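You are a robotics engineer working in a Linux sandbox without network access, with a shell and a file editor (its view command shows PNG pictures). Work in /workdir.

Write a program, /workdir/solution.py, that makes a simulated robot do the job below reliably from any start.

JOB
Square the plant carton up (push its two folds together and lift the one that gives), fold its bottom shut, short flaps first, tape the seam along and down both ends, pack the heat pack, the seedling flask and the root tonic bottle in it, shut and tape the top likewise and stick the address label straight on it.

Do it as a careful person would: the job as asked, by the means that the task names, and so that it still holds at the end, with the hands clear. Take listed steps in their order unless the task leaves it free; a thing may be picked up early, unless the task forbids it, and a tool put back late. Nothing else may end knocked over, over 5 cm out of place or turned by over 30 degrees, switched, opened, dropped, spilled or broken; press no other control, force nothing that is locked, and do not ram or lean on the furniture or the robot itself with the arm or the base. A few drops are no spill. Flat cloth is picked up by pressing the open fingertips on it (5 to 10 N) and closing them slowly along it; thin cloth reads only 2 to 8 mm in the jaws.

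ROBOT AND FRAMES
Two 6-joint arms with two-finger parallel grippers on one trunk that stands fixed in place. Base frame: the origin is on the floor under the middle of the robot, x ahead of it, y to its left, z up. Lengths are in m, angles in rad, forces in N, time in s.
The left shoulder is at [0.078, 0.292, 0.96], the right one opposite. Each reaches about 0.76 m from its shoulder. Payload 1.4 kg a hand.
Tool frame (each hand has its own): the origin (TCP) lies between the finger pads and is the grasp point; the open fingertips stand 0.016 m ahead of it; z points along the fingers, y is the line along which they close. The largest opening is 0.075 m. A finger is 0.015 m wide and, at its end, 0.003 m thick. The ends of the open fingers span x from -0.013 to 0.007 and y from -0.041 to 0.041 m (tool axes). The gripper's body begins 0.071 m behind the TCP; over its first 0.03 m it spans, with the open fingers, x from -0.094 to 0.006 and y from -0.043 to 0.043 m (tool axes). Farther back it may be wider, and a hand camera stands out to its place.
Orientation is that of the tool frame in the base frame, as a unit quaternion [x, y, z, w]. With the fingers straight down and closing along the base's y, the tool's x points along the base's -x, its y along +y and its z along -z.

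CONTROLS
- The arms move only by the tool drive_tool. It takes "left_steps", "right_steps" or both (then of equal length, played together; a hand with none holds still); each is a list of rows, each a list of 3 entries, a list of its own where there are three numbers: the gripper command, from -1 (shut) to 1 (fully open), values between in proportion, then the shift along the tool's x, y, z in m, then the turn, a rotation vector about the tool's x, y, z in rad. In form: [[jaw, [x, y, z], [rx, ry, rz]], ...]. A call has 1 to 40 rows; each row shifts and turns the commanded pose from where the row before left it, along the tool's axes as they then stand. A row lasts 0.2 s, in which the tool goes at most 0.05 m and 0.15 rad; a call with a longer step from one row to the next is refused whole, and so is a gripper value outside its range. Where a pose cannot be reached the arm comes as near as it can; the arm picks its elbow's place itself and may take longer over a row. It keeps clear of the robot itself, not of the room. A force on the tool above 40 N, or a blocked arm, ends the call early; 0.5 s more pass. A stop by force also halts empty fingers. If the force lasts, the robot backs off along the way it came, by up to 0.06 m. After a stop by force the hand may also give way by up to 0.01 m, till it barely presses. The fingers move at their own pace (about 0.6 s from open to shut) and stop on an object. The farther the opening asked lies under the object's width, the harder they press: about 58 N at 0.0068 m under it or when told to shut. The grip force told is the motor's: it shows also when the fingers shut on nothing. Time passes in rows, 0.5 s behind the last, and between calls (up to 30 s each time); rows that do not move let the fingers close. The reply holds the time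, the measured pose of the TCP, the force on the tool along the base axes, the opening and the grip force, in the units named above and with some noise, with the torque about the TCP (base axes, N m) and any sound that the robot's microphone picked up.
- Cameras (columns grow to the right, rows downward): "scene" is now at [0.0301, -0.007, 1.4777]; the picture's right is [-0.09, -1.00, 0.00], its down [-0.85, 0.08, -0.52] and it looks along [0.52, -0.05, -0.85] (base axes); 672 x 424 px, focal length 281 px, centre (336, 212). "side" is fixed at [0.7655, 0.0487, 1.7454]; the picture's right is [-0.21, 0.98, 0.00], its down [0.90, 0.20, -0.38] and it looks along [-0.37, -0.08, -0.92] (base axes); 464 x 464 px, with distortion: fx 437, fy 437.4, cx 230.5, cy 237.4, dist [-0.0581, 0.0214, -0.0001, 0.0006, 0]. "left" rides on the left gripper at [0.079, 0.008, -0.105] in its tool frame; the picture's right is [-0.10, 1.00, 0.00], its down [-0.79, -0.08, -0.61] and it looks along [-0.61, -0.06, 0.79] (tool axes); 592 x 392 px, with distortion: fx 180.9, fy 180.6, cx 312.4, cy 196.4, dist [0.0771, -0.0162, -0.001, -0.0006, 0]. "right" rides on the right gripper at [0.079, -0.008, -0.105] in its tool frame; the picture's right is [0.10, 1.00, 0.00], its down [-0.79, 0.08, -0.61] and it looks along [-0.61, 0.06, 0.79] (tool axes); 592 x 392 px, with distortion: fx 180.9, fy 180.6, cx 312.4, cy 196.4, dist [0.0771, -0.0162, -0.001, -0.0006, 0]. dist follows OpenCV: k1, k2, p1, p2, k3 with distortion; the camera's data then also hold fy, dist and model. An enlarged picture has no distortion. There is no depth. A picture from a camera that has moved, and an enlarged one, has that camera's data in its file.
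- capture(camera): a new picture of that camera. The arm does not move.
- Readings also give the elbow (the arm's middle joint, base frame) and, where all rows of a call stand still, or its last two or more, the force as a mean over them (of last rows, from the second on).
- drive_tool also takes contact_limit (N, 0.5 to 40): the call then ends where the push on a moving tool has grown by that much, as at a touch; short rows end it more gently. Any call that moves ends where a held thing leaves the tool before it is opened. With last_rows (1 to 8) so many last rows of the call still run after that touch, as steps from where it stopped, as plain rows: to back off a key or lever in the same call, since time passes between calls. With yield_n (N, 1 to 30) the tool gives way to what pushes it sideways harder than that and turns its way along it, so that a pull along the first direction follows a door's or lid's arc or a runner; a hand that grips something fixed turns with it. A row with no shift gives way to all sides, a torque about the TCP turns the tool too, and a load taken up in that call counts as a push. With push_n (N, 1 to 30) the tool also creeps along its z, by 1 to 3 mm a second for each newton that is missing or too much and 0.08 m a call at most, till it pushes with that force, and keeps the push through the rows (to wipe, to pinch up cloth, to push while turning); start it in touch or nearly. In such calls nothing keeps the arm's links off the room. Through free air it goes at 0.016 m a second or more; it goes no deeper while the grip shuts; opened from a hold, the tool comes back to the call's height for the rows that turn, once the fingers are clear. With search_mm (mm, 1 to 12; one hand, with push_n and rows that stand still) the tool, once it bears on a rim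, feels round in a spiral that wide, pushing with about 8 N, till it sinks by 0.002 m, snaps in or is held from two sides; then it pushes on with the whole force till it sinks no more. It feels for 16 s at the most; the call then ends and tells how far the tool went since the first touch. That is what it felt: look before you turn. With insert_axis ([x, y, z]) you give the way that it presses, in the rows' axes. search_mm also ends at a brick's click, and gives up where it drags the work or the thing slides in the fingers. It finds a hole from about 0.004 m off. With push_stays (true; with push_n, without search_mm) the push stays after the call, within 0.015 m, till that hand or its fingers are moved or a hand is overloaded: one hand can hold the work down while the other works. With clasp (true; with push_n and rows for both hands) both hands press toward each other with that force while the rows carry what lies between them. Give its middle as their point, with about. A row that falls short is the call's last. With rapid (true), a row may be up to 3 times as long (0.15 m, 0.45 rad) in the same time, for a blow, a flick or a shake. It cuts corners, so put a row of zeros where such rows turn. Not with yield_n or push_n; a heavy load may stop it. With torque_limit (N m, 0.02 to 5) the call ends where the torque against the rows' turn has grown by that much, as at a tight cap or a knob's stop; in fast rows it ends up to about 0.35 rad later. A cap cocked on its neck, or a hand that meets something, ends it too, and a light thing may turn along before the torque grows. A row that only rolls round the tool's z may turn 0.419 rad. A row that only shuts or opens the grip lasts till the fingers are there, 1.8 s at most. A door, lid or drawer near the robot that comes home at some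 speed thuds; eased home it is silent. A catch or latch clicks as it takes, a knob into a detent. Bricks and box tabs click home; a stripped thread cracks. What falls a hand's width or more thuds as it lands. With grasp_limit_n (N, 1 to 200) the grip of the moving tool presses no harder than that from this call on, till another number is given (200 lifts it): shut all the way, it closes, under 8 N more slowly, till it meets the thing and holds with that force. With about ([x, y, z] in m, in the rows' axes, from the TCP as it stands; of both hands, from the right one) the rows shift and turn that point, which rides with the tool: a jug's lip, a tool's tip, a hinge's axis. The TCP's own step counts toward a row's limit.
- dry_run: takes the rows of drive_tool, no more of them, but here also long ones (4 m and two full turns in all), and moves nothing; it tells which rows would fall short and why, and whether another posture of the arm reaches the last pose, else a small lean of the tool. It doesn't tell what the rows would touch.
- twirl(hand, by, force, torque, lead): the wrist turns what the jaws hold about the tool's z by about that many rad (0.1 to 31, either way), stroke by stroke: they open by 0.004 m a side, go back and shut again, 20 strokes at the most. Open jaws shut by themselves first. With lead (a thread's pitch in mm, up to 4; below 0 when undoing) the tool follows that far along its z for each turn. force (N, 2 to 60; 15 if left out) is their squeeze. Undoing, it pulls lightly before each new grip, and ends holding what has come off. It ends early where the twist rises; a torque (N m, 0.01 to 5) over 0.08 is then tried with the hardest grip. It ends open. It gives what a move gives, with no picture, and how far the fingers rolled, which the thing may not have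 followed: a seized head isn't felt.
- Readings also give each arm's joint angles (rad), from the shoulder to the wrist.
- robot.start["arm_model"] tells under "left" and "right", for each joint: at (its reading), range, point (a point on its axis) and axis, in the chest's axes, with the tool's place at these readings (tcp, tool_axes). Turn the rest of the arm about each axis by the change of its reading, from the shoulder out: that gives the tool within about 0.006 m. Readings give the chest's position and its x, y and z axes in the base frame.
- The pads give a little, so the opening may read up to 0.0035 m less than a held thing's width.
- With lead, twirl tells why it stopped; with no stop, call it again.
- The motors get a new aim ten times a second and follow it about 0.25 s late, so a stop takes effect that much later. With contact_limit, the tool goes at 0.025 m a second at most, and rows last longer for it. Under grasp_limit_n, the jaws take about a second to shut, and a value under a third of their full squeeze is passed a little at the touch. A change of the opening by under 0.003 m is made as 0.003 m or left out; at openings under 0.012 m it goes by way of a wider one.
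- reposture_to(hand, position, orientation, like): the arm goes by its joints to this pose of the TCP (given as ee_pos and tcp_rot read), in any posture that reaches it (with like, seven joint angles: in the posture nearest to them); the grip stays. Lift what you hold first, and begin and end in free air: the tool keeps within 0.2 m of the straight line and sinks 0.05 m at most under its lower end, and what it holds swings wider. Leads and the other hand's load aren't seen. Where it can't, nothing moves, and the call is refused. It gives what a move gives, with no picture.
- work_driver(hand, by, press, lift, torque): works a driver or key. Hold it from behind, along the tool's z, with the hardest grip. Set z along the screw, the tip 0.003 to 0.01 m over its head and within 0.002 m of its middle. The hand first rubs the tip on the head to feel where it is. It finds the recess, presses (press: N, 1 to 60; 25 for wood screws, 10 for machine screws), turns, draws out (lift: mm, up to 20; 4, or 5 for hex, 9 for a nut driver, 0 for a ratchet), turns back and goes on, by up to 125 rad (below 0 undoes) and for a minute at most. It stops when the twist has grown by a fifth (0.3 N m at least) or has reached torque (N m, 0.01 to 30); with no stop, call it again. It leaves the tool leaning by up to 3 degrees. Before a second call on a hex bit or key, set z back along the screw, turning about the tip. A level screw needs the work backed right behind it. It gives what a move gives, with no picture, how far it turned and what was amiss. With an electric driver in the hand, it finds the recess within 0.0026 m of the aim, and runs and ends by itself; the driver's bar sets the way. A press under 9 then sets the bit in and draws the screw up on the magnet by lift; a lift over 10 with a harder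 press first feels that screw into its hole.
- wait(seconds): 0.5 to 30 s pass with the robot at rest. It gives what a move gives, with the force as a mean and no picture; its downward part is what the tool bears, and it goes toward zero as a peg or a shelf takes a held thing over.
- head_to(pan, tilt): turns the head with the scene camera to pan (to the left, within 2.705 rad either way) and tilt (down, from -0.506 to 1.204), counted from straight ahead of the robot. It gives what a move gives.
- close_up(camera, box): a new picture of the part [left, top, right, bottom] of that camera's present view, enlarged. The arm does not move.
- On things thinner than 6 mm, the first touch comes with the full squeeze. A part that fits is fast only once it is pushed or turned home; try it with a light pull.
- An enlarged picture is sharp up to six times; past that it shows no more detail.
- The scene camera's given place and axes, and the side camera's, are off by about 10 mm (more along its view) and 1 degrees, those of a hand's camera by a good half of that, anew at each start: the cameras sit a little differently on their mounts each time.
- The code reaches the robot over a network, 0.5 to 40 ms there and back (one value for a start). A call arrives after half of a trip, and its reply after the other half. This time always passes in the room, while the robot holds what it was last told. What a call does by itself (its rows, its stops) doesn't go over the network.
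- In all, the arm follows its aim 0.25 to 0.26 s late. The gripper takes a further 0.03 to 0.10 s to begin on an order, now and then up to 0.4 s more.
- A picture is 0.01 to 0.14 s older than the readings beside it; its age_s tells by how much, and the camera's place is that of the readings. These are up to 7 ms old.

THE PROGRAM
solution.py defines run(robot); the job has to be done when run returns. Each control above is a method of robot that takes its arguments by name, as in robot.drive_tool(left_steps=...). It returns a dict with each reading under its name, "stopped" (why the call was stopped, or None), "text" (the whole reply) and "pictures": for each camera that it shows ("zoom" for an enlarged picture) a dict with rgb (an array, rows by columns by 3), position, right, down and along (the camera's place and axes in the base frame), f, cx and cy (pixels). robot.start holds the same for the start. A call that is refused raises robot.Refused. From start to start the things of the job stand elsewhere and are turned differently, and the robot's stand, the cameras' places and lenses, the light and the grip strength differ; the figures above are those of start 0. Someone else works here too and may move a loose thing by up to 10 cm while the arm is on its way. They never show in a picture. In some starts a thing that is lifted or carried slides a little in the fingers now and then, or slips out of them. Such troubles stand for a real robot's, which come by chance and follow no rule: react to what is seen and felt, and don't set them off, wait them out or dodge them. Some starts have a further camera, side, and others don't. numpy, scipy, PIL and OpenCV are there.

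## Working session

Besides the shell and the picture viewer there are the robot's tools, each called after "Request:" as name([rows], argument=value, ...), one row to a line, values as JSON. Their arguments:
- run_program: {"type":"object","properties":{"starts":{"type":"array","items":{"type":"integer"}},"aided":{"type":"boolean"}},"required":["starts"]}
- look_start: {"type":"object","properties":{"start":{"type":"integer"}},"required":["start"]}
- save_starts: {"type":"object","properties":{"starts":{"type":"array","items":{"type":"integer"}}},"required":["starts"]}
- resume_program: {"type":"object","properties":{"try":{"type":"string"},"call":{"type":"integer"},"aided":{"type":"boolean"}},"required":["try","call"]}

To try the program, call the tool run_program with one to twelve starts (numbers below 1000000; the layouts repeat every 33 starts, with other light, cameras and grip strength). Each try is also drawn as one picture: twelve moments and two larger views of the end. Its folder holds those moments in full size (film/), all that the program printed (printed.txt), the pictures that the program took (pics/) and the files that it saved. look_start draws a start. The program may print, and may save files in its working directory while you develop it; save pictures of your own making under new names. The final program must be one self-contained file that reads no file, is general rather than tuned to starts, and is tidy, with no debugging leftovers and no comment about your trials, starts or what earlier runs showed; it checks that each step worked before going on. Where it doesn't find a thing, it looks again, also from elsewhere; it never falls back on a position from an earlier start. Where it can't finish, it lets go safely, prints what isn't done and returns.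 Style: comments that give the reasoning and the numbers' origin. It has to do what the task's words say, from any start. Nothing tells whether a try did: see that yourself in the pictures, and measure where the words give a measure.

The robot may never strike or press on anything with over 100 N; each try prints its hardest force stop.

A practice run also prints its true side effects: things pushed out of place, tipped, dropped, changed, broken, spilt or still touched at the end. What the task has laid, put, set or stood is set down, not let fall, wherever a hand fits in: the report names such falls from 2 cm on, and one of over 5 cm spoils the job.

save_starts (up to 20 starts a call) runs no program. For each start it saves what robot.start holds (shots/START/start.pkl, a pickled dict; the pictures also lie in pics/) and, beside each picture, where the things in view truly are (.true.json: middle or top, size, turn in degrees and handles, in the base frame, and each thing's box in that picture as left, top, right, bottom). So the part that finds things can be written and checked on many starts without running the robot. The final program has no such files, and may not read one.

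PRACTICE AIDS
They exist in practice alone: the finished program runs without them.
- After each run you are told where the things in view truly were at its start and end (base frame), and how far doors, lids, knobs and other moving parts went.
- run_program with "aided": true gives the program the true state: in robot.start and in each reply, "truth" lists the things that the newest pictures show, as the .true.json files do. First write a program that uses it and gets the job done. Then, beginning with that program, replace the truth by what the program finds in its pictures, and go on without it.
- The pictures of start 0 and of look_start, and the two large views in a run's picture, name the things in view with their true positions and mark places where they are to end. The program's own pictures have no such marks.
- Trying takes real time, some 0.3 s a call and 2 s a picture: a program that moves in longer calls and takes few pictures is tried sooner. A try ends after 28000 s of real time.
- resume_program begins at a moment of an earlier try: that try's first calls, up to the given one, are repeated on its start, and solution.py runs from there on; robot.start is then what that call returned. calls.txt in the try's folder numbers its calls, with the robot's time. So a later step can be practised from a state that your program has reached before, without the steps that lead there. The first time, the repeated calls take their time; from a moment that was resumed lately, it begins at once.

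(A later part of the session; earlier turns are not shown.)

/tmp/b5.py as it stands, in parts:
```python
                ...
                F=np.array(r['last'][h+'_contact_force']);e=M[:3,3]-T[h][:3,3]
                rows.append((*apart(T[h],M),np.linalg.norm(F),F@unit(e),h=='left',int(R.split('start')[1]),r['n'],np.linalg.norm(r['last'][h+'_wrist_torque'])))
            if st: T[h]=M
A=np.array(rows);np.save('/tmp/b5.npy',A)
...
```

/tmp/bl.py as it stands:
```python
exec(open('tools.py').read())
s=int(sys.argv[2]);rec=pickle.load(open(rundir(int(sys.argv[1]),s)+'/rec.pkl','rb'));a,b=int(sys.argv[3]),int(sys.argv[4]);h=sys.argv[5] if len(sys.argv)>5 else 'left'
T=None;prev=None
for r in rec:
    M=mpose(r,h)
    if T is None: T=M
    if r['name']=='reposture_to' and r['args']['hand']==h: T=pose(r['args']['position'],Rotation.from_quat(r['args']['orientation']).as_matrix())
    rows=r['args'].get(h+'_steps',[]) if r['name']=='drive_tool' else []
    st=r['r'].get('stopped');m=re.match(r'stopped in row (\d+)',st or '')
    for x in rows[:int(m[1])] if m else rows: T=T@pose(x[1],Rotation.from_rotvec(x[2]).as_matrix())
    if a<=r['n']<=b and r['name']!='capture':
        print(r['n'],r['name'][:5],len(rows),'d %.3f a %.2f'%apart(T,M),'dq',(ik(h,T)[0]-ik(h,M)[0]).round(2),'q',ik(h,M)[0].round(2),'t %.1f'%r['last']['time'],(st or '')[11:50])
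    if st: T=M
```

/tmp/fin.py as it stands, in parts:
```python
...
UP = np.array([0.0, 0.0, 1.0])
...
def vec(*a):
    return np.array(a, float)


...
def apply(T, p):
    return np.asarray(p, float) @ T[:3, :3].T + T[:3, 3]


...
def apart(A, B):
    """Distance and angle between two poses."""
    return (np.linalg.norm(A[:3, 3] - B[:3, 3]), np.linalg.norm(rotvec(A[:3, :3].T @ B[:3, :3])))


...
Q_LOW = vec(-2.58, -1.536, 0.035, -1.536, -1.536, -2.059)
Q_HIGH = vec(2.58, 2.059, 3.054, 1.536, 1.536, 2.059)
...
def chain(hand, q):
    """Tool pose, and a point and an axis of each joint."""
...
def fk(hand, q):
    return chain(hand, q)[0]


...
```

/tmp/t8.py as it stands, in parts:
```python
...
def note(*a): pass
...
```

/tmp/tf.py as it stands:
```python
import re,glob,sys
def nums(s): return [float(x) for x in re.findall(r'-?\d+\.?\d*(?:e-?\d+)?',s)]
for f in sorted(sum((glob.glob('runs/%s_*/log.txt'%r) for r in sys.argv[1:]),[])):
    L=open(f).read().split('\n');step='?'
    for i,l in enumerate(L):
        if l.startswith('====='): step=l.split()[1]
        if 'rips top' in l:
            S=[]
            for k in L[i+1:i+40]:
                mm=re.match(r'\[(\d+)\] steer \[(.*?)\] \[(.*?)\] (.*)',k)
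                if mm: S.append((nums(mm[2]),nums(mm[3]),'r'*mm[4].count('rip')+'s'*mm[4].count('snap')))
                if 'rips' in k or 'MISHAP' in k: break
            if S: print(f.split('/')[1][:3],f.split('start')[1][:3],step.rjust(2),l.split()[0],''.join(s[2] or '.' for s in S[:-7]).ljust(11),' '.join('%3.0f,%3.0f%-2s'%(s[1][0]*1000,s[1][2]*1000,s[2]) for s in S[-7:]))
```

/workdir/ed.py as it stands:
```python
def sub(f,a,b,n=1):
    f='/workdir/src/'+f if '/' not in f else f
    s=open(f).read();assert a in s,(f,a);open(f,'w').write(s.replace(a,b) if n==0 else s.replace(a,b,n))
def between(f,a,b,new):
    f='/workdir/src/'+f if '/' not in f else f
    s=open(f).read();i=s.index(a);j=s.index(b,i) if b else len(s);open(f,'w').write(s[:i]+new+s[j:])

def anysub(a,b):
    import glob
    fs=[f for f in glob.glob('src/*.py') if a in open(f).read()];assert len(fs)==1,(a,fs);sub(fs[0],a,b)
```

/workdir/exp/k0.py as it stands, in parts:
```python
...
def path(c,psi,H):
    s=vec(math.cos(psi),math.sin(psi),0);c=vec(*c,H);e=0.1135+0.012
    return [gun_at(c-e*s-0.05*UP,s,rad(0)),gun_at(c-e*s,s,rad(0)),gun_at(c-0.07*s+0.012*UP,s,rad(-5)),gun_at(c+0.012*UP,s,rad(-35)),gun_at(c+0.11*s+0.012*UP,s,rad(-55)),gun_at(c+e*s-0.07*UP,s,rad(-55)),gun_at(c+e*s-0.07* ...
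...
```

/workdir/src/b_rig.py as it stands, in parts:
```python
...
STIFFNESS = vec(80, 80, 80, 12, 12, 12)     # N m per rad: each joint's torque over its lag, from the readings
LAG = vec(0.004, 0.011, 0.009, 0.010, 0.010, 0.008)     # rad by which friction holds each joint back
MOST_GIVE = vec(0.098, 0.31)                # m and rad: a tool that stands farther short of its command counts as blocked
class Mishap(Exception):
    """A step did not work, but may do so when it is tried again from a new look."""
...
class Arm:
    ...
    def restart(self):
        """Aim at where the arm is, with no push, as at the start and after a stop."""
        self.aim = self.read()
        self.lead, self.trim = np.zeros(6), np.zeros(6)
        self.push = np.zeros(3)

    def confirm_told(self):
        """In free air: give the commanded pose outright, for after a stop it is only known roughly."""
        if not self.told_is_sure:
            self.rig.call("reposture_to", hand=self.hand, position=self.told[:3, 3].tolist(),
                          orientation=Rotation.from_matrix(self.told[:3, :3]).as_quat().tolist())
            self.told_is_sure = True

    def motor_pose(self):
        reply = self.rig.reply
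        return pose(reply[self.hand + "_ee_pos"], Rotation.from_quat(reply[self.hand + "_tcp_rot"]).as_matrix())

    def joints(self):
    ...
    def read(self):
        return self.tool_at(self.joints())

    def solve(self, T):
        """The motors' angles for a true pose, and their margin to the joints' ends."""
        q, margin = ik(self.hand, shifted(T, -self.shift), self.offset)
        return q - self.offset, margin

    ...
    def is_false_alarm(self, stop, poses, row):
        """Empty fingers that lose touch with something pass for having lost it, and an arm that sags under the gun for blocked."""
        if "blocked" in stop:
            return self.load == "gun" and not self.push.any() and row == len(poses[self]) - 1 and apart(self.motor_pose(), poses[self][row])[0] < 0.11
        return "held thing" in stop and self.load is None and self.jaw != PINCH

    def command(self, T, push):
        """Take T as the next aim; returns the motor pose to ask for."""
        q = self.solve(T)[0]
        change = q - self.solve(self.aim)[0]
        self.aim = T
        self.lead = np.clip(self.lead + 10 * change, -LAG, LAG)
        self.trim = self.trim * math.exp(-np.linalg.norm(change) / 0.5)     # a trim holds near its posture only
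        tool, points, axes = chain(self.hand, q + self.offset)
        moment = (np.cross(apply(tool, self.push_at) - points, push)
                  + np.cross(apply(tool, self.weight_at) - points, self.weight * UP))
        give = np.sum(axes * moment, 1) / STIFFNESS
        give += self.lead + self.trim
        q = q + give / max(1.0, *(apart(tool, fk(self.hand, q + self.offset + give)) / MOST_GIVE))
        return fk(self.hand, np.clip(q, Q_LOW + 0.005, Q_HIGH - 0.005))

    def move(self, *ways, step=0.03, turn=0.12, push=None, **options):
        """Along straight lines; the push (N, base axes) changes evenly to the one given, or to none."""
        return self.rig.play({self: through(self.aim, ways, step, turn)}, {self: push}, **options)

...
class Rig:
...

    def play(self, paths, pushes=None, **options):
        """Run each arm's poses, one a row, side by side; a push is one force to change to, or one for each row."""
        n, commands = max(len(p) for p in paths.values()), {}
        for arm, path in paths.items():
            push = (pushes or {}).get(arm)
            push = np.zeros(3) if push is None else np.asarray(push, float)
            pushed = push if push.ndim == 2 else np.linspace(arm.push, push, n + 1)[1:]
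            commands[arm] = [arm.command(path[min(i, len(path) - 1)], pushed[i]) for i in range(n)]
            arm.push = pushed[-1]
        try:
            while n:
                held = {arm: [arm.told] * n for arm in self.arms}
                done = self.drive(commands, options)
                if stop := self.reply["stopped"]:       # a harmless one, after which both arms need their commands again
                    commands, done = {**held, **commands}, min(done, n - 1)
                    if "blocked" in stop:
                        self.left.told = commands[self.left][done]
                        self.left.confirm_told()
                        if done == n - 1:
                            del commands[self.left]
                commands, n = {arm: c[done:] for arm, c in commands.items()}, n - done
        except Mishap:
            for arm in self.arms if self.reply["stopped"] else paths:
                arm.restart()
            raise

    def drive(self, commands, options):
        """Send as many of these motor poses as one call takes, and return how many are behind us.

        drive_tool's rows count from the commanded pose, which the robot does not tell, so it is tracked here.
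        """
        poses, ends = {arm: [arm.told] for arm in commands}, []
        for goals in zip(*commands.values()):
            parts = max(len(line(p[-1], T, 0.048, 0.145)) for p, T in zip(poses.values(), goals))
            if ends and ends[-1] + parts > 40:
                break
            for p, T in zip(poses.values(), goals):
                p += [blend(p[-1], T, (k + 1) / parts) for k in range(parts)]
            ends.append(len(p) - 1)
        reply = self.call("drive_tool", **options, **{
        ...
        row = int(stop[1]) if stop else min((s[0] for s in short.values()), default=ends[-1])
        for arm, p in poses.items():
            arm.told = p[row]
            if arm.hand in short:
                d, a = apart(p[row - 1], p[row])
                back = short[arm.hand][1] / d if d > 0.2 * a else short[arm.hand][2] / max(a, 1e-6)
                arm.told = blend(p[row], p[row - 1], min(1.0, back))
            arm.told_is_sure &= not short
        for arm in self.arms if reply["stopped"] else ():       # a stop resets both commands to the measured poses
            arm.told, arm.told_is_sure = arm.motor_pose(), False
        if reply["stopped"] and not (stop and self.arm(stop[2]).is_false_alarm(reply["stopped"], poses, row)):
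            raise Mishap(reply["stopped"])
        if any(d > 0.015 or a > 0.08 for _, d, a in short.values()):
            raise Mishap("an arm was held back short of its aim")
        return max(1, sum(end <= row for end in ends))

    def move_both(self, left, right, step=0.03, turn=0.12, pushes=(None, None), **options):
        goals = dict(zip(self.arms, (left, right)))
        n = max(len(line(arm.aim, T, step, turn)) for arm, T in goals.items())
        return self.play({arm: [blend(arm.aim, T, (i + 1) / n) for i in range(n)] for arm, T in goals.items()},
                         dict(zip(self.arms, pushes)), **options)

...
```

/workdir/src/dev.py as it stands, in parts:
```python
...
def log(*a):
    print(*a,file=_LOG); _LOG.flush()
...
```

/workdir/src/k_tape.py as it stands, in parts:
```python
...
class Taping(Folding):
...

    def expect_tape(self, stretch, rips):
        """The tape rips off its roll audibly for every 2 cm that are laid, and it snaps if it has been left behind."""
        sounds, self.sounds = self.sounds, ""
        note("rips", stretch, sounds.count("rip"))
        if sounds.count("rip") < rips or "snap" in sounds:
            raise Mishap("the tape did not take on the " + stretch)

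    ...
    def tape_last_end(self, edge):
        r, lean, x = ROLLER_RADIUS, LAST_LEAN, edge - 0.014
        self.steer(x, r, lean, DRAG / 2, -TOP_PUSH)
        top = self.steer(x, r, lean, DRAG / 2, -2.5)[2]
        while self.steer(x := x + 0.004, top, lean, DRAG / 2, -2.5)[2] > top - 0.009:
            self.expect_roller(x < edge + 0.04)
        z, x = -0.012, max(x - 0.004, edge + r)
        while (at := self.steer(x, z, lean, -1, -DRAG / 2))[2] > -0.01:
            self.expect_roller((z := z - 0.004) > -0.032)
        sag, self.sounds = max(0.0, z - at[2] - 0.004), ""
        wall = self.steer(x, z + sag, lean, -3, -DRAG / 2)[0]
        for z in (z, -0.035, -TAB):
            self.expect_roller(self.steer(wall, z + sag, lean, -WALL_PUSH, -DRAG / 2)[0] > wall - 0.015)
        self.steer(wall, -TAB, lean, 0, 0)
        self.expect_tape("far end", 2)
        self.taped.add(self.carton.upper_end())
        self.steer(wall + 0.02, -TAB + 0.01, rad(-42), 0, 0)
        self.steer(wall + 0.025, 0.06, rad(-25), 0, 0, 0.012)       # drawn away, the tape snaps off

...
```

```bash
cd /workdir && sed -i "s/np.linalg.norm(r\['last'\]\[h+'_wrist_torque'\])))/np.linalg.norm(r['last'][h+'_wrist_torque']),np.abs(ik(h,T[h])[0]-ik(h,M)[0]).max()))/" /tmp/b5.py && cat >> /tmp/b5.py <<'E'
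print('angle')
for lo,hi in((.06,.08),(.08,.1),(.1,.11),(.11,.12),(.12,.13),(.13,.14),(.14,.15),(.15,.17),(.17,.2),(.2,.25),(.25,.3)):
    B=A[(A[:,1]>=lo)&(A[:,1]<hi)]
    print(lo,hi,len(B),'F',np.sort(B[:,2])[:12].round(1),np.percentile(B[:,2],[5,25,50]).round(1))
print('joint')
for lo,hi in((.05,.06),(.06,.07),(.07,.08),(.08,.09),(.09,.1),(.1,.11),(.11,.12),(.12,.14),(.14,.2)):
    B=A[(A[:,8]>=lo)&(A[:,8]<hi)]
    print(lo,hi,len(B),'F',np.sort(B[:,2])[:12].round(1),np.percentile(B[:,2],[5,25,50]).round(1))
B=A[(A[:,0]>0.036)&(A[:,2]<3.0)];np.set_printoptions(precision=4,suppress=True,linewidth=200);print(B[np.argsort(-B[:,0])][:14])
E
python3 /tmp/b5.py | tail -38
```

```text
0.06 0.08 437 F [5.4 5.5 6.4 6.6 6.6 6.7 6.8 6.9 6.9 7.2 7.4 7.4] [ 8.4 10.  11.3]
0.08 0.1 183 F [ 9.8  9.9 10.  11.  11.1 11.1 11.1 11.3 11.3 11.4 11.4 11.5] [11.4 13.8 14.9]
angle
0.06 0.08 716 F [0.6 0.8 0.9 0.9 0.9 1.  1.  1.1 1.3 1.3 1.4 1.4] [2.1 5.6 7.4]
0.08 0.1 515 F [0.9 0.9 0.9 0.9 1.5 1.9 2.  2.7 2.9 3.  3.3 3.4] [4.3 6.7 9. ]
0.1 0.11 116 F [3.  3.1 4.  4.1 4.1 4.1 4.7 5.4 5.6 5.6 5.7 5.9] [4.5 7.4 9.5]
0.11 0.12 122 F [1.4 1.7 2.4 3.2 3.2 3.3 3.3 3.4 3.6 3.8 4.1 4.1] [3.3 6.2 8. ]
0.12 0.13 144 F [0.8 1.3 1.4 1.9 1.9 2.  2.  2.  2.3 2.5 2.5 2.5] [2.1 4.3 6.2]
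0.13 0.14 218 F [0.7 0.7 0.7 0.9 1.1 1.1 1.2 1.3 1.4 1.5 1.6 1.6] [1.6 3.6 5.3]
0.14 0.15 188 F [1.3 2.1 2.3 2.6 2.9 3.  3.  3.1 3.2 3.7 3.9 4.2] [3.8 5.6 7.2]
0.15 0.17 265 F [2.7 2.9 3.  3.1 3.1 3.2 3.3 3.4 3.5 3.6 3.6 3.6] [3.7 5.9 7.7]
0.17 0.2 247 F [0.9 1.9 2.1 2.3 2.4 2.7 3.1 3.4 3.4 3.8 3.9 3.9] [4.  7.1 9.8]
0.2 0.25 382 F [2.  2.6 3.6 3.9 4.1 4.1 4.5 4.6 4.6 4.7 4.8 5.1] [ 6.   9.5 11.1]
0.25 0.3 226 F [5.5 6.6 6.8 7.4 7.4 7.4 8.3 8.4 8.5 8.9 9.1 9.2] [ 9.2 10.8 13.8]
joint
0.05 0.06 532 F [0.6 0.6 0.9 1.  1.2 1.2 1.3 1.3 1.3 1.4 1.4 1.4] [2.  5.7 8.3]
0.06 0.07 435 F [0.6 0.8 0.9 0.9 0.9 0.9 1.  1.4 1.4 1.4 1.5 1.5] [2.3 5.3 8.1]
0.07 0.08 359 F [0.9 1.3 1.4 2.  2.1 2.7 2.9 3.  3.  3.  3.2 3.2] [3.5 6.6 8.9]
0.08 0.09 325 F [0.8 0.9 2.7 3.  3.1 3.2 3.2 3.3 3.4 3.5 3.6 3.6] [4.2 6.6 8.8]
0.09 0.1 255 F [2.1 2.2 3.2 3.3 3.3 3.4 4.  4.  4.  4.  4.  4.1] [4.2 6.4 8.5]
0.1 0.11 305 F [1.5 1.7 1.7 1.7 1.9 2.3 2.4 2.5 2.6 2.6 2.7 2.8] [3.2 6.2 9.1]
0.11 0.12 329 F [0.7 0.9 0.9 1.1 1.2 1.3 1.3 1.3 1.4 1.6 1.6 1.9] [2.1 5.7 9.6]
0.12 0.14 246 F [0.7 0.7 1.1 1.7 1.9 2.  2.  2.1 2.1 2.2 2.3 2.4] [ 2.4  6.1 10.3]
0.14 0.2 98 F [ 2.4  3.3  5.9  6.6  7.2  7.7  8.6  8.6  8.8  9.9  9.9 10.3] [ 7.6 13.9 15.4]
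[[   0.0504    0.1544    2.7148    2.6606    1.      250.      687.        0.0762    0.0832]
 [   0.0467    0.1559    2.8948    2.3918    1.      231.      523.        0.1783    0.1147]
 [   0.0409    0.128     0.8185   -0.6741    1.      246.     1024.        0.1393    0.0845]
 [   0.0398    0.1465    2.9816    1.1642    1.      251.      777.        0.051     0.1092]
 [   0.0397    0.1409    2.5671    2.349     1.      252.      378.        0.0949    0.1088]
 [   0.0391    0.1418    2.0518   -1.3721    1.      232.      652.        0.2293    0.1121]
 [   0.039     0.1414    2.8531   -0.4344    1.      245.      528.        0.3002    0.1177]
 [   0.039     0.1432    2.3043    1.1091    1.      245.      527.        0.2492    0.1176]
 [   0.0387    0.1398    2.7514   -0.4245    1.      251.      386.        0.2035    0.1241]
 [   0.0385    0.139     1.5843   -0.063     1.      243.      698.        0.1691    0.1105]
 [   0.0385    0.139     2.7803   -2.025     1.      245.     1055.        0.2161    0.1096]
 [   0.0383    0.1469    1.3153    0.2108    1.      251.      385.        0.198     0.1164]
 [   0.0382    0.1398    1.3115   -0.6867    1.      250.      684.        0.1822    0.1165]
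 [   0.038     0.1385    0.7348   -0.4972    1.      244.      467.        0.1863    0.1157]]
```

```bash
cd /workdir && python3 - <<'E'
exec(open('ed.py').read())
between('b_rig.py','    def command(self, T, push):','    def move(self, *ways','''    def command(self, T, push, taut=False):
        """Take T as the next aim; returns the motor pose to ask for.

        A taut command moves nothing: it only takes up the big joints' friction, so that it adds to the load they read.
        """
        q = self.solve(T)[0]
        change = q - self.solve(self.aim)[0]
        self.aim, self.push = T, push
        self.lead = np.clip(self.lead + 10 * change, -LAG, LAG)
        self.trim = self.trim * math.exp(-np.linalg.norm(change) / 0.5)     # a trim holds near its posture only
        tool, points, axes = chain(self.hand, q + self.offset)
        moment = (np.cross(apply(tool, self.push_at) - points, push)
                  + np.cross(apply(tool, self.weight_at) - points, self.weight * UP))
        give = np.sum(axes * moment, 1) / STIFFNESS
        give += self.trim + np.where(taut & (STIFFNESS > 50) & (np.abs(give) > 0.003), 0.6 * LAG * np.sign(give), self.lead)
        self.sag, twist = apart(tool, fk(self.hand, q + self.offset + give))
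        q = q + give / max(1.0, *(vec(self.sag, twist) / MOST_GIVE))
        return fk(self.hand, np.clip(q, Q_LOW + 0.005, Q_HIGH - 0.005))

''')
between('b_rig.py','    def play(self, paths','    def drive(self','''    def play(self, paths, pushes=None, **options):
        """Run each arm's poses, one a row, side by side; a push is one force to change to, or one for each row.

        An arm that ends a call 0.04 m off its command and reads under 3 N counts as blocked. The gun's weight
        makes it sag that far, and friction can hide that weight, so such calls end with a taut row.
        """
        n, pushed = max(len(p) for p in paths.values()), {}
        for arm in paths:
            push = (pushes or {}).get(arm)
            push = np.zeros(3) if push is None else np.asarray(push, float)
            pushed[arm] = push if push.ndim == 2 else np.linspace(arm.push, push, n + 1)[1:]
        try:
            for rows in (range(n)[first:first + 39] for first in range(0, n, 39)):
                commands = {arm: [arm.command(path[min(i, len(path) - 1)], pushed[arm][i]) for i in rows] for arm, path in paths.items()}
                if any(arm.load == "gun" and arm.sag > 0.028 for arm in paths):
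                    for arm in paths:
                        commands[arm].append(arm.command(arm.aim, arm.push, taut=arm.load == "gun"))
                self.send(commands, options)
        except Mishap:
            for arm in self.arms if self.reply["stopped"] else paths:
                arm.restart()
            raise

    def send(self, commands, options):
        """Drive through these motor poses. After a false alarm both arms are given their commands again."""
        n = max(map(len, commands.values()))
        while n:
            held = {arm: [arm.told] * n for arm in self.arms}
            done = self.drive(commands, options)
            if stop := self.reply["stopped"]:
                commands, done = {**held, **commands}, min(done, n - 1)
                if "blocked" in stop:
                    self.left.told = commands[self.left][done]
                    self.left.confirm_told()
                    if done == n - 1:
                        del commands[self.left]
            commands, n = {arm: c[done:] for arm, c in commands.items()}, n - done

''')
sub('b_rig.py','''            return self.load == "gun" and not self.push.any() and row == len(poses[self]) - 1 and apart(self.motor_pose(), poses[self][row])[0] < 0.11''','''            return (self.load == "gun" and not self.push.any() and row == len(poses.get(self, ())) - 1
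                    and apart(self.motor_pose(), poses[self][row])[0] < 0.095)''')
sub('b_rig.py','''            self.told_is_sure = True

''','''            self.told_is_sure = True
            if self.rig.reply["stopped"]:
                self.rig.note_stop()
                raise Mishap(self.rig.reply["stopped"])

''')
sub('b_rig.py','''        for arm in self.arms if reply["stopped"] else ():       # a stop resets both commands to the measured poses
            arm.told, arm.told_is_sure = arm.motor_pose(), False
        if reply["stopped"] and not (stop and self.arm(stop[2]).is_false_alarm(reply["stopped"], poses, row)):
            raise Mishap(reply["stopped"])
''','''        if reply["stopped"]:
            self.note_stop()
            if not (stop and self.arm(stop[2]).is_false_alarm(reply["stopped"], poses, row)):
                raise Mishap(reply["stopped"])
''')
sub('b_rig.py','''    def move_both(self''','''    def note_stop(self):
        """A stop resets both commands to the measured poses."""
        for arm in self.arms:
            arm.told, arm.told_is_sure = arm.motor_pose(), False

    def move_both(self''')
sub('b_rig.py','''        self.lead, self.trim = np.zeros(6), np.zeros(6)
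        self.push = np.zeros(3)
''','''        self.lead, self.trim = np.zeros(6), np.zeros(6)
        self.push, self.sag = np.zeros(3), 0.0
''')
sub('k_tape.py','''    def expect_tape(self, stretch, rips):
        """The tape rips off its roll audibly for every 2 cm that are laid, and it snaps if it has been left behind."""
        sounds, self.sounds = self.sounds, ""
        note("rips", stretch, sounds.count("rip"))
        if sounds.count("rip") < rips or "snap" in sounds:
''','''    def expect_tape(self, stretch, rips, may_end=False):
        """The tape rips off its roll audibly for every 2 cm that are laid, and it snaps if it is cut or left behind."""
        sounds, self.sounds = self.sounds, ""
        note("rips", stretch, sounds.count("rip"))
        laid = sounds[max(0, sounds.find("rip")):].split("snap")
        if laid[0].count("rip") < rips or len(laid) > 1 and not may_end:
''')
sub('k_tape.py','self.expect_tape("far end", 2)','self.expect_tape("far end", 2, may_end=True)')
E
grep -n "\.command(\|\.push = " src/*.py | grep -v b_rig; python3 /tmp/tf.py 140 2>&1 | head -30; grep -n "snap" runs/140_start246/log.txt | head -12 | cut -c1-170
```

```text
140 242  7 [391] r...        131, -1   133,-14   130,-13   127,-25r  127,-47r  127,-59   134,-60  
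140 242 16 [697] r..         128, -2   132,-13   127,-14   124,-23r  123,-33   123,-51r  129,-54  
140 243  7 [421] ......      125, -1   125,-14   122,-15   120,-18r  120,-34   120,-52r  124,-54  
140 243 16 [726] r.....      128, -1   128,-13   124,-18r  123,-19   123,-33   122,-54r  128,-57  
140 244  7 [405] .....       132, -1   134,-13   131,-12   128,-18   128,-40rs 128,-55r  133,-54  
140 244  7 [490] r.....      131, -1   131,-17   128,-11   126,-18r  126,-41r  125,-56   129,-62  
140 244 16 [801] ......      131, -8   130,-10   128,-12   125,-24r  124,-35   125,-50r  129,-53  
140 245  7 [461] r....       123,  8   125,  8   137, -4   135,-28   132,-14r  126,  9r   70, 10rs
140 245  7 [556] .            60, 11    60, 11    60, 11    60, 11    53, 10    53, 10    50, 10  
140 245  7 [666] r....       134, -9   134,-12   131,-10   128,-24r  128,-44r  128,-56   133,-58  
140 245 16 [996] r..         118,  5   115,  1   101, 10r   96, 12    98,  7    97,  7    96,  7  
140 245 16 [1083] r....       131, -6   130,-17   128,-11   127,-21r  126,-38   126,-56r  131,-55  
140 246  7 [389] ......      126,  1   125,-17   123,-16   121,-16r  122,-36   121,-52r  127,-54  
140 246 16 [698] .....       126,  3   129,-17   126,-15   123,-22r  123,-35   124,-57rrs 128,-58  
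140 246 16 [791] .r...       128, -2   128,-16   125,-17   123,-20r  122,-38r  122,-55rs 129,-57  
140 246 16 [960] r....r      129, -6   128,-16   125,-19   123,-19r  123,-38   123,-56rrs 128,-61  
140 246 16 [1053] .....r      129, -5   128,-16   125,-16   122,-18r  122,-38   123,-56rrs 129,-57  
140 246 16 [1147] ......      128,  1   128,-17   125,-17   123,-17r  123,-35   123,-53r  128,-56  
140 247  7 [425]             118,-41r  114,-33   139,-51   110,-18    94,  6    42, 25s 
140 248  7 [417] ......      129, -2   127,-18   125,-15   123,-14r  122,-33   121,-49r  127,-54  
140 248 16 [714] .....       127,  1   124,-22   126,-21r  124,-15   133,-27r  123,-41r  127,-56  
140 249  7 [809] r....       127, -0   129,-15   126,-15   124,-22r  123,-41r  123,-58   130,-54  
140 250  7 [409] r....       125, -4   125,-16   122,-16   120,-20r  120,-38   120,-55r  124,-56  
140 250 16 [712] r...        127, -2   128,-17r  125,-12   123,-20   123,-36r  122,-52r  129,-53  
140 251  7 [414] r....       128, -5   131,-15   128,-14   125,-20r  125,-36   125,-50   132,-55  
140 251  7 [502] r.....      129, -6   129,-14   127,-13   125,-19   124,-38r  124,-52r  129,-56  
140 251 16 [806] r...        132, -5   133,-12   130,-12   128,-21r  127,-35r  127,-50r  130,-51  
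140 252  7 [401] r...        125, -1   129,-14   126,-15   123,-21r  123,-44r  123,-52   129,-58  
140 252 16 [712] r....       128, -4   130,-17   127,-14   125,-21r  124,-35   124,-54r  130,-54  
234:[409] steer [ 0.1483  0.06   -0.4363  0.      0.    ] [ 0.1509 -0.0004  0.0538] snap
414:[715] steer [ 0.1258 -0.051  -0.9076 -5.7    -0.55  ] [ 0.1235 -0.     -0.0567] rip, snap, rip
468:[807] steer [ 0.1251 -0.0518 -0.9076 -5.7    -0.55  ] [ 0.1224  0.0004 -0.0552] snap, rip
490:[867] steer [-0.1245 -0.052   0.1396  5.7     0.55  ] [-0.1213 -0.002  -0.0536] rip, snap, rip
556:[979] steer [ 0.1247 -0.0516 -0.9076 -5.7    -0.55  ] [ 0.123   0.0001 -0.0557] rip, snap, rip
612:[1071] steer [ 0.1249 -0.0517 -0.9076 -5.7    -0.55  ] [ 0.1226 -0.0006 -0.056 ] rip, snap, rip
671:[1168] steer [ 0.1503  0.06   -0.4363  0.      0.    ] [0.1498 0.001  0.0497] snap
```

```bash
cd /workdir && W=150 ./lv 140 247 | sed -n '/\[42[6-9]\]/,/\[47[0-9]\]/p' | head -50; ./tg 140 247 436 452 "green tape gun" | head -20
```

```text
[426] grip [-0.0036 -0.     -0.0081] roller [ 0.004   0.     -0.0046] share 0.23
   G {'centre': [0.585, 0.107, 1.068], 'yaw': -152.0, 'tilt': 90, 'handles': [[0.659, 0.145, 1.113]]} tool [0.6552 0.1275 1.0822]
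[440] MISHAP the roller has left the seam
   T  [0.397, 0.1, 0.871] -152.0 90 {'Kb': 90.6, 'Kt': 1.4, 'bw': 90.1, 'Fb': 90.5, 'Lb': 93.8, 'lw': 89.9, 'Rb': 93.7, 'Rt': 0.0, 'rw': 89.9}
[447] low way False
  !! call 449 drive_tool stopped in row 13 (left hand): the arm was blocked; the commanded pose is now the measured one []
[449] MISHAP stopped in row 13 (left hand): the arm was blocked; the commanded pose is now the measured one
   T  [0.397, 0.1, 0.871] -152.0 90 {'lw': 89.9}
  !! call 451 wait stopped (left hand): the force on the tool passed its limit at 40 N (the readings are from after the stop); the commanded pose is n
[454] low way False
  !! call 456 drive_tool stopped in row 1 (left hand): the arm was blocked; the commanded pose is now the measured one []
[456] MISHAP stopped in row 1 (left hand): the arm was blocked; the commanded pose is now the measured one
   T  [0.397, 0.1, 0.871] -152.0 90 {'Lt': 0.0, 'lw': 89.9}
  !! call 458 wait stopped (left hand): the arm was blocked; the commanded pose is now the measured one []
[461] low way False
  !! call 462 drive_tool stopped in row 1 (left hand): the arm was blocked; the commanded pose is now the measured one []
[462] MISHAP stopped in row 1 (left hand): the arm was blocked; the commanded pose is now the measured one
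   T  [0.397, 0.1, 0.871] -152.0 90 {'Lt': 0.0, 'lw': 89.9}
  !! call 464 wait stopped (left hand): the force on the tool passed its limit at 40 N (the readings are from after the stop); the commanded pose is n
  !! call 465 drive_tool stopped in row 1 (left hand): the force on the tool passed its limit at 40 N (the readings are from after the stop); the comm
[465] MISHAP stopped in row 1 (left hand): the force on the tool passed its limit at 40 N (the readings are from after the stop); the commanded pose i
   T  [0.397, 0.1, 0.871] -152.0 90 {'Ft': 1.4, 'Lt': 0.0, 'lw': 89.9}
  !! call 467 wait stopped (left hand): the arm was blocked (hand on something outside); the commanded pose is now the measured one []
  !! call 468 drive_tool stopped in row 1 (left hand): the arm was blocked (hand on something outside); the commanded pose is now the measured one []
  !! call 469 reposture_to stopped (left hand): the arm was blocked (hand on something outside); the commanded pose is now the measured one []
  !! call 470 drive_tool stopped in row 1 (left hand): the arm was blocked (hand on something outside); the commanded pose is now the measured one []
   T  [0.397, 0.1, 0.871] -152.0 90 {'Ft': 1.4, 'Lt': 0.0, 'lw': 89.9}
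Traceback (most recent call last):
  File "solution.py", line 3158, in run
    try: main(w)
         ~~~~^^^
  File "solution.py", line 3199, in main
    try: w.do(*steps[w.next][1:]);w.next+=1
         ~~~~^^^^^^^^^^^^^^^^^^^^
  File "solution.py", line 2988, in do
    self.recover()
    ~~~~~~~~~~~~^^
  File "solution.py", line 2974, in recover
    self.let_go()
    ~~~~~~~~~~~^^
  File "solution.py", line 2964, in let_go
    self.draw_back(arm)
    ~~~~~~~~~~~~~~^^^^^
  File "solution.py", line 2951, in draw_back
    arm.move(arm.aim)
    ~~~~~~~~^^^^^^^^^
  File "solution.py", line 261, in move
    return self.rig.play({self: through(self.aim, ways, step, turn)}, {self: push}, **options)
           ~~~~~~~~~~~~~^^^^^^^^^^^^^^^^^^^^^^^^^^^^^^^^^^^^^^^^^^^^^^^^^^^^^^^^^^^^^^^^^^^^^^
  File "solution.py", line 327, in play
436  l2 0.668 0.131 1.068 o21.8 g58 | 0.587 0.120 1.080 y-153 t92
437  l8 0.642 0.102 1.067 o21.8 g58 | 0.546 0.093 1.048 y-158 t88 snap
438  l13 0.598 0.158 1.194 o21.8 g58 | 0.522 0.147 1.179 y-158 t90
439  r2 0.399 -0.000 0.934 o74.7 g0 | 0.531 0.148 1.167 y-159 t88
440  r10 0.401 0.004 1.032 o75.1 g0 | 0.528 0.148 1.191 y-158 t90
442 wait | 0.528 0.148 1.191 y-158 t90
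443  l1 0.592 0.157 1.212 o21.8 g57 | 0.529 0.148 1.198 y-158 t90
444  r1 0.402 0.003 1.032 o75.1 g0 | 0.536 0.148 1.184 y-158 t89
445  r1 0.402 0.003 1.032 o75.1 g0 | 0.532 0.148 1.203 y-158 t90
446  r3 0.385 -0.015 1.056 o75.1 g0 | 0.531 0.148 1.206 y-158 t90
447  r21 0.251 -0.535 1.007 o75.1 g0 | 0.533 0.148 1.203 y-158 t90
448  l1 0.603 0.159 1.204 o21.8 g58 | 0.547 0.149 1.192 y-157 t92
449  l31 0.626 0.492 0.994 o21.8 g58 | 0.605 0.454 0.995 y-106 t54 STOP row 13 (left hand): the arm was blocked; the comm
451 wait | 0.599 0.454 0.946 y-104 t47 STOP ft hand): the force on the tool passed its limit 
452  l1 0.617 0.489 0.949 o21.8 g58 | 0.606 0.455 1.002 y-106 t54
```

```bash
cd /workdir && grep -E "^\[(42[3-9]|43[0-9])\] steer" runs/140_start247/log.txt | cut -c1-120; ./tg 140 247 424 436 "green tape gun"; python3 /tmp/bl.py 140 247 447 450 left; cat src/g_job.py | sed -n 1,124p
```

```text
[423] steer [ 0.0243  0.012  -0.4887  0.55   -8.    ] [0.0227 0.0014 0.0069] rip, rip
[424] steer [ 0.0557  0.012  -0.6981  0.55   -8.    ] [ 0.0521 -0.0005  0.0072] rip
[425] steer [ 0.0871  0.012  -0.9076  0.55   -8.    ] [ 0.0886 -0.001   0.0038] rip
[432] steer [ 0.1031  0.012  -0.9076  0.55   -8.    ] [ 0.1184  0.0024 -0.041 ] rip
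[433] steer [ 0.1031  0.012  -0.9076  0.55   -2.5   ] [ 0.114  -0.0041 -0.0333] None
[434] steer [ 0.1071 -0.0333 -0.9076  0.55   -2.5   ] [ 0.1386 -0.005  -0.0506] None
[435] steer [ 0.1291 -0.012  -0.9076 -1.     -0.55  ] [ 0.1096  0.0101 -0.0175] None
[436] steer [ 0.1291 -0.0105 -0.9076 -3.     -0.55  ] [0.0941 0.0061 0.0065] None
[437] steer [ 0.0941 -0.0105 -0.9076 -5.7    -0.55  ] [0.0419 0.0022 0.025 ] snap
424  l10 0.599 0.093 1.097 o21.8 g58 | 0.530 0.078 1.081 y-153 t90 rip
425  l9 0.660 0.124 1.070 o21.8 g58 | 0.585 0.107 1.068 y-152 t90 rip
427  r22 0.399 0.002 0.963 o75.1 g0 | 0.585 0.107 1.068 y-152 t90
428  r1 0.401 0.002 0.962 o75.1 g0 | 0.585 0.107 1.068 y-152 t90
429  r4 0.399 -0.001 0.935 o74.7 g0 | 0.585 0.108 1.068 y-152 t90
430  r1 0.399 -0.002 0.934 o74.7 g0 | 0.585 0.108 1.068 y-152 t90
431  r1 0.398 -0.002 0.933 o74.7 g0 | 0.585 0.108 1.068 y-152 t90
432  l4 0.682 0.135 1.029 o21.8 g58 | 0.616 0.119 1.053 y-152 t91 rip
433  l1 0.685 0.133 1.032 o21.8 g58 | 0.610 0.118 1.053 y-150 t91
434  l10 0.685 0.142 1.033 o21.8 g58 | 0.604 0.127 0.999 y-150 t90
435  l7 0.677 0.142 1.047 o21.8 g58 | 0.595 0.126 1.083 y-151 t94
436  l2 0.668 0.131 1.068 o21.8 g58 | 0.587 0.120 1.080 y-153 t92
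447 drive 0 d 0.010 a 0.04 dq [ 0.   -0.03  0.04 -0.02 -0.01 -0.05] q [ 0.05  0.98  0.24  0.54 -1.31 -0.76] t 775.2 
448 drive 1 d 0.013 a 0.06 dq [ 0.   -0.13  0.27 -0.24 -0.   -0.15] q [ 0.05  0.9   0.44  0.29 -1.31 -0.78] t 775.9 
449 drive 31 d 0.100 a 0.24 dq [ 0.1  -0.43  0.6  -0.45 -0.02 -0.19] q [ 0.57  1.18  0.31  1.01 -0.81 -0.89] t 779.1 row 13 (left hand): the arm was blocked
450 close 0 d 0.000 a 0.00 dq [0. 0. 0. 0. 0. 0.] q [ 0.57  1.18  0.31  1.01 -0.81 -0.89] t 779.1 


# ---------------------------------------------------------- moving about safely

class Room:
    """What stands where, and ways for the arms that keep off it."""

    def __init__(self, rig):
        self.rig = rig
        self.things, self.places = {}, {}       # the shapes to keep off, and the loose things' own frames
        self.held = {hand: np.zeros((0, 4)) for hand in HANDS}      # balls in the tool frame for what a hand carries

    def other(self, arm):
        return self.rig.right if arm is self.rig.left else self.rig.left

    def balls(self, arm, T=None, opening=None):
        T = arm.aim if T is None else T
        opening = max(arm.opening(), (arm.jaw + 1) / 2 * MAX_OPENING) if opening is None else opening
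        return np.vstack([placed_balls(T, self.held[arm.hand]), body_balls(arm.hand, T, opening)])

    def beside(self, arm):
        """The other arm, both where it is and where it is told to be: the robot's own check goes by the latter."""
        other = self.other(arm)
        return np.vstack([self.balls(other), body_balls(other.hand, other.told, other.opening())])

    def hiding(self):
        return np.vstack([self.balls(arm, arm.read()) for arm in self.rig.arms])

    def gaps(self, arm, T, skip=(), opening=None, beside=None):
        """The room (m) that the arm has at T: to its joints' ends, the robot's body, the other arm and each thing."""
        balls = self.balls(arm, T, opening)
        gaps = [arm.margin(T) / 8, own_gap(balls) - 0.015]
        if "arm" not in skip:
            gaps.append(balls_gap(balls, self.beside(arm) if beside is None else beside))
        if "table" not in skip:
            gaps.append((balls[:, 2] - balls[:, 3]).min() - TABLE)
        return vec(*gaps, *(t.gap(balls) for name, t in self.things.items() if name not in skip))

    def gap(self, *args):
        return self.gaps(*args).min()

    def travel(self, arm, T, skip=()):
        """Swing to T, by way of other poses if the direct way comes nearer to anything than its two ends do."""
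        if arm.margin(T) < -0.02:
            raise Mishap("the %s arm cannot reach where it has to go" % arm.hand)
        start, beside, rng = arm.aim, self.beside(arm), np.random.default_rng(0)
        ends = np.minimum(self.gaps(arm, start, skip), self.gaps(arm, T, skip))
        need = np.minimum(ends - 0.003, np.r_[0.01, 0.015, 0.07 if arm.weight else 0.05, [0.03] * (len(ends) - 3)])
        lifts = [vec(*d) for d in ((0, 0, 0.06), (0, 0, 0.12), (-0.04, 0, 0.2), (-0.04, 0.08 * SIDE[arm.hand], 0.06))]
        routes = [[]] + [[shifted(P, d)] for d in lifts for P in (T, start)]
        routes += [[shifted(start, a), shifted(T, b)] for a in lifts for b in lifts]
        routes += [[shifted(start, d), PARK[arm.hand], shifted(T, d)] for d in lifts]
        a, b = arm.solve(start)[0], arm.solve(T)[0]
        routes += [[arm.tool_at(q + rng.normal(0, 0.35, 6) - vec(0, 0.2, 0, 0, 0, 0)) for q in middles]
                   for middles in [[(a + b) / 2]] * 40 + [[a, b]] * 80]
        best, way = -1.0, None
        for ways in routes:
            if any(arm.margin(P) < 0.05 for P in ways):
                continue
            path, spare = sum((arm.arc(B, A) for A, B in zip([start] + ways, ways + [T])), []), 0.0
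            for P in path:
                spare = min(spare, (self.gaps(arm, P, skip, None, beside) - need).min())
                if spare <= best:
                    break
            if spare > best:
                best, way = spare, path
            if best == 0:
                break
        if best < -0.015:
            raise Mishap("the %s arm finds no free way" % arm.hand)
        self.rig.play({arm: way})

    def park(self, *arms):
        for arm in arms or self.rig.arms:
            if apart(arm.aim, PARK[arm.hand])[0] > 0.02:
                self.travel(arm, PARK[arm.hand])
            arm.confirm_told()

    def carton_room(self, states):
        """The least room between the carton, in these states, and the other things."""
        points = np.vstack([t.shell() for name, t in self.things.items() if name != "carton"] + [vec(9, 0, 0, 0)])
        return min(carton.hull().gap(points) for carton in states)

    def room_on(self, arm, way, cartons, opening, floor, pinched=None):
        """The least room along a way on which the fingertips, and nothing else, touch the carton.

        Near the tips the room is counted in proportion, as an angle. Gives up once it is under floor.
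        """
        room = min(arm.margin(T) for T in way) / 8
        depth = (TIP - hand_balls(opening)[:, 2]) / 0.07
        for T, carton in zip(way, cartons):
            if room < floor:
                break
            balls = self.balls(arm, T, opening)[len(self.held[arm.hand]):]
            gaps = carton.gaps(balls)
            if pinched is not None:
                gaps[:FINGER_BALLS] = carton.gaps(balls[:FINGER_BALLS], pinched)
            gaps[:len(depth)] = np.where(depth > 0.2, gaps[:len(depth)] / np.clip(depth, 0.2, 1), 1)
            room = min(room, gaps.min(), self.gap(arm, T, ("arm", "carton"), opening))
        return room

    def best_ways(self, options, cartons, openings, enough=0.02, pinched=None):
        """Of each arm's ways (a pose for each of these states of the carton) the one, or the pair, with most room.

        The options come in the order of preference. Returns the index for each arm, and the room.
        """
        ranked = []
        for arm, ways in options.items():
            rooms, opening = [], openings[arm]
            for way in ways:
                rooms.append(min(enough, self.room_on(arm, way, cartons, opening, max(rooms, default=-1) - 0.012, pinched)))
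                if rooms.count(enough) == 12:
                    break
            ranked.append([(i, rooms[i], [self.balls(arm, T, opening) for T in ways[i]])
                           for i in sorted(range(len(rooms)), key=lambda i: -rooms[i])[:12]])
        if len(ranked) == 1:
            return ranked[0][0][:2]
        best = (None, None, -1.0)
        for i, room_i, balls_i in ranked[0]:
            for k, room_k, balls_k in ranked[1]:
                if min(room_i, room_k) > best[2]:
                    room = min(room_i, room_k, min(map(balls_gap, balls_i, balls_k)) - 0.015)
                    best = max(best, (i, k, room), key=lambda b: b[2])
        return best
```

```bash
cd /workdir && ./tl 140 247 394 433 | awk 'NR%3==1' | cut -c1-140; grep -E "^\[(39[5-9]|40[0-9]|41[0-9])\] (steer|dragged|carton|grip)" runs/140_start247/log.txt | cut -c1-120 | awk 'NR<4 || NR%2==0'; cat tl | head -30
```

```text
394  r1 0.478 0.047 0.931 F[3,1,15] o75 C 0.397 0.099 0.871 y-152 t90 
398 capture C 0.397 0.099 0.871 y-152 t90 
401  l1 0.277 -0.068 1.055 F[0,0,-3] o22 C 0.397 0.099 0.871 y-152 t90 
404  l1 0.291 -0.060 1.056 F[-3,-3,-5] o22 C 0.397 0.099 0.871 y-152 t90 
407  l4 0.293 -0.058 1.079 F[-6,1,-10] o22 C 0.397 0.099 0.871 y-152 t90  rip
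410  l2 0.293 -0.053 1.110 F[-1,-1,-8] o22 C 0.397 0.099 0.871 y-152 t90 
413  l4 0.318 -0.037 1.115 F[2,-3,-3] o22 C 0.397 0.099 0.871 y-152 t90 
416  l7 0.348 -0.037 1.114 F[-3,1,1] o22 C 0.398 0.099 0.871 y-152 t90  rip
419  r6 0.477 0.045 0.979 F[-4,0,-4] o75 C 0.398 0.099 0.871 y-152 t90 
422  l10 0.473 0.031 1.123 F[-1,-2,3] o22 C 0.397 0.100 0.871 y-152 t90  rip,rip
425  l9 0.660 0.124 1.070 F[-8,0,0] o22 C 0.397 0.100 0.871 y-152 t90  rip
428  r1 0.401 0.002 0.962 F[-5,-5,-2] o75 C 0.397 0.100 0.871 y-152 t90 
431  r1 0.398 -0.002 0.933 F[-2,0,20] o75 C 0.397 0.100 0.871 y-152 t90 
[395] carton False [0.4457 0.035  0.871 ] 90.0 [35048] fill 0.982 off 0.0124
[395] dragged 0.012391352295032187 27.286478897565416 [ 0.0434  0.0117 -0.0012]
[398] grip [-0.0067  0.     -0.0068] roller [ 0.007   0.     -0.0065] share 0.32
[403] steer [-0.1255 -0.052   0.1396  0.      0.    ] [-0.13   -0.0023 -0.0526] None
[405] steer [-0.1274 -0.052   0.1396  4.      0.    ] [-0.1264 -0.0002 -0.0498] rip
[407] steer [-0.1274 -0.036   0.1396  5.7     1.1   ] [-0.1246 -0.0028 -0.0278] rip
[409] steer [-0.1274 -0.0157  0.1396  5.7     1.1   ] [-0.1237 -0.0004 -0.0084] rip
[411] steer [-0.1179 -0.0037  0.1396  2.      1.1   ] [-0.098  -0.0002  0.0111] None
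[413] steer [-0.0959  0.012   0.1396  0.55   -1.5   ] [-0.0883  0.0107  0.0099] None
[415] steer [-0.0959  0.012   0.1396  0.55   -8.    ] [-0.0869  0.0007  0.0079] None
[417] grip [-0.0047 -0.     -0.0093] roller [ 0.0048  0.     -0.015 ] share 0.28
#!/usr/bin/env python3
"""./tl RUN START a b [hand] : per-call truth trace"""
import pickle,sys,numpy as np
d='/workdir/runs/%03d_start%s'%(int(sys.argv[1]),sys.argv[2]);a,b=int(sys.argv[3]),int(sys.argv[4])
import re
L={}
for l in open(d+'/log.txt'):
    m=re.match(r'\[(\d+)\] (.*)',l)
    if m: L.setdefault(int(m[1]),[]).append(re.sub(r'\s+',' ',m[2]))
f=lambda v:' '.join('%.3f'%x for x in v)
for r in pickle.load(open(d+'/rec.pkl','rb')):
    if a<=r['n']<=b and r['name']!='close_up':
        x=r['r'];t={t['name']:t for t in x.get('truth',[])};c=t.get('plant carton')
        hs=[h for h in('left','right') if h+'_steps' in r['args']]
        s='%d %s'%(r['n'],'' if r['name']=='drive_tool' else r['name'])
        for h in hs: s+=' %s%d %s F%s o%.0f'%(h[0],len(r['args'][h+'_steps']),f(x[h+'_ee_pos']),np.round(x[h+'_contact_force']).astype(int).tolist(),1000*x[h+'_opening'])
        if c: s+=' C %s y%.0f t%.0f'%(f(c['centre']),c['yaw'],c.get('tilt',0))
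        fl={k[13:].replace('back','K').replace('front','F').replace('left','L').replace('right','R').replace(' bottom flap','b').replace(' top flap','t'):v['now'] for k,v in t.items() if k.endswith('flap')}
        s+=' '+' '.join('%s%.0f'%kv for kv in sorted(fl.items()) if kv[0] in sys.argv[5:])
        if x.get('stopped'): s+=' STOP '+x['stopped'][:60]
        if x.get('heard'): s+=' '+x['heard'][:30]
        if '-n' in sys.argv: s+=' | '+' | '.join(L.get(r['n'],[]))[:110]
        print(s.replace(', ',','))
```

```bash
cd /workdir && cat > /tmp/te.py <<'E'
import re,sys,glob,numpy as np
num=lambda s:np.array([float(x) for x in s.split()])
rows=[]
for R in sorted(sum((glob.glob('runs/%s_*'%r) for r in sys.argv[1:]),[])):
    S=[]
    for l in open(R+'/log.txt'):
        m=re.match(r'\[(\d+)\] steer \[(.*?)\] \[(.*?)\]',l)
        if m: S.append((int(m[1]),num(m[2]),num(m[3])))
    starts=[i for i,s in enumerate(S) if s[1][3]==0 and s[1][0]<0 and s[1][1]<-0.04]
    for a,b in zip(starts,starts[1:]+[len(S)]):
        s=S[a:b]
        full=[x[2][0] for x in s if x[1][3]==5.7];far=[x[2][0] for x in s if x[1][3]==-5.7]
        top=[x for x in s if x[1][4]==-8 and x[1][2]<-0.9]
        if len(far)<3 or len(top)<2: continue
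        eased=s[7][2][0]
        rows.append((s[1][2][0],full[0],full[-1],eased,far[1],top[-1][1][0],top[-1][2][0]))
        print(R[-3:],s[0][0],(np.array(rows[-1])*1000).round(0))
A=np.array(rows)*1000
print('mean',A.mean(0).round(1),'sd',A.std(0).round(1))
for k in range(4): print(k,(A[:,4]-A[:,k]).mean().round(1),(A[:,4]-A[:,k]).std().round(1))
print('far-aim',(A[:,4]-A[:,5]).mean(),(A[:,4]-A[:,5]).std(),(A[:,4]-A[:,5]).min(),'far-at',(A[:,4]-A[:,6]).mean(),np.sort(A[:,4]-A[:,6])[:5])
E
python3 /tmp/te.py 139 140 | tail -12
```

```text
250 690 [-122. -118. -118. -116.  123.  105.  101.]
251 392 [-122. -118. -118. -116.  125.  105.  104.]
251 480 [-123. -120. -119. -119.  124.  102.  101.]
251 784 [-119. -115. -114. -110.  127.  110.  112.]
252 379 [-120. -117. -116. -117.  123.  104.  103.]
252 690 [-120. -117. -116. -117.  124.  104.  101.]
mean [-122.5 -119.  -117.8 -118.   124.2  103.    99.4] sd [2.8 2.9 3.2 4.3 2.8 4.3 6.5]
0 246.7 3.3
1 243.2 3.1
2 242.0 3.1
3 242.2 3.9
far-aim 21.22307692307692 3.8907491558930922 11.700000000000003 far-at 24.826923076923073 [12.9 15.2 15.7 19.5 19.9]
```

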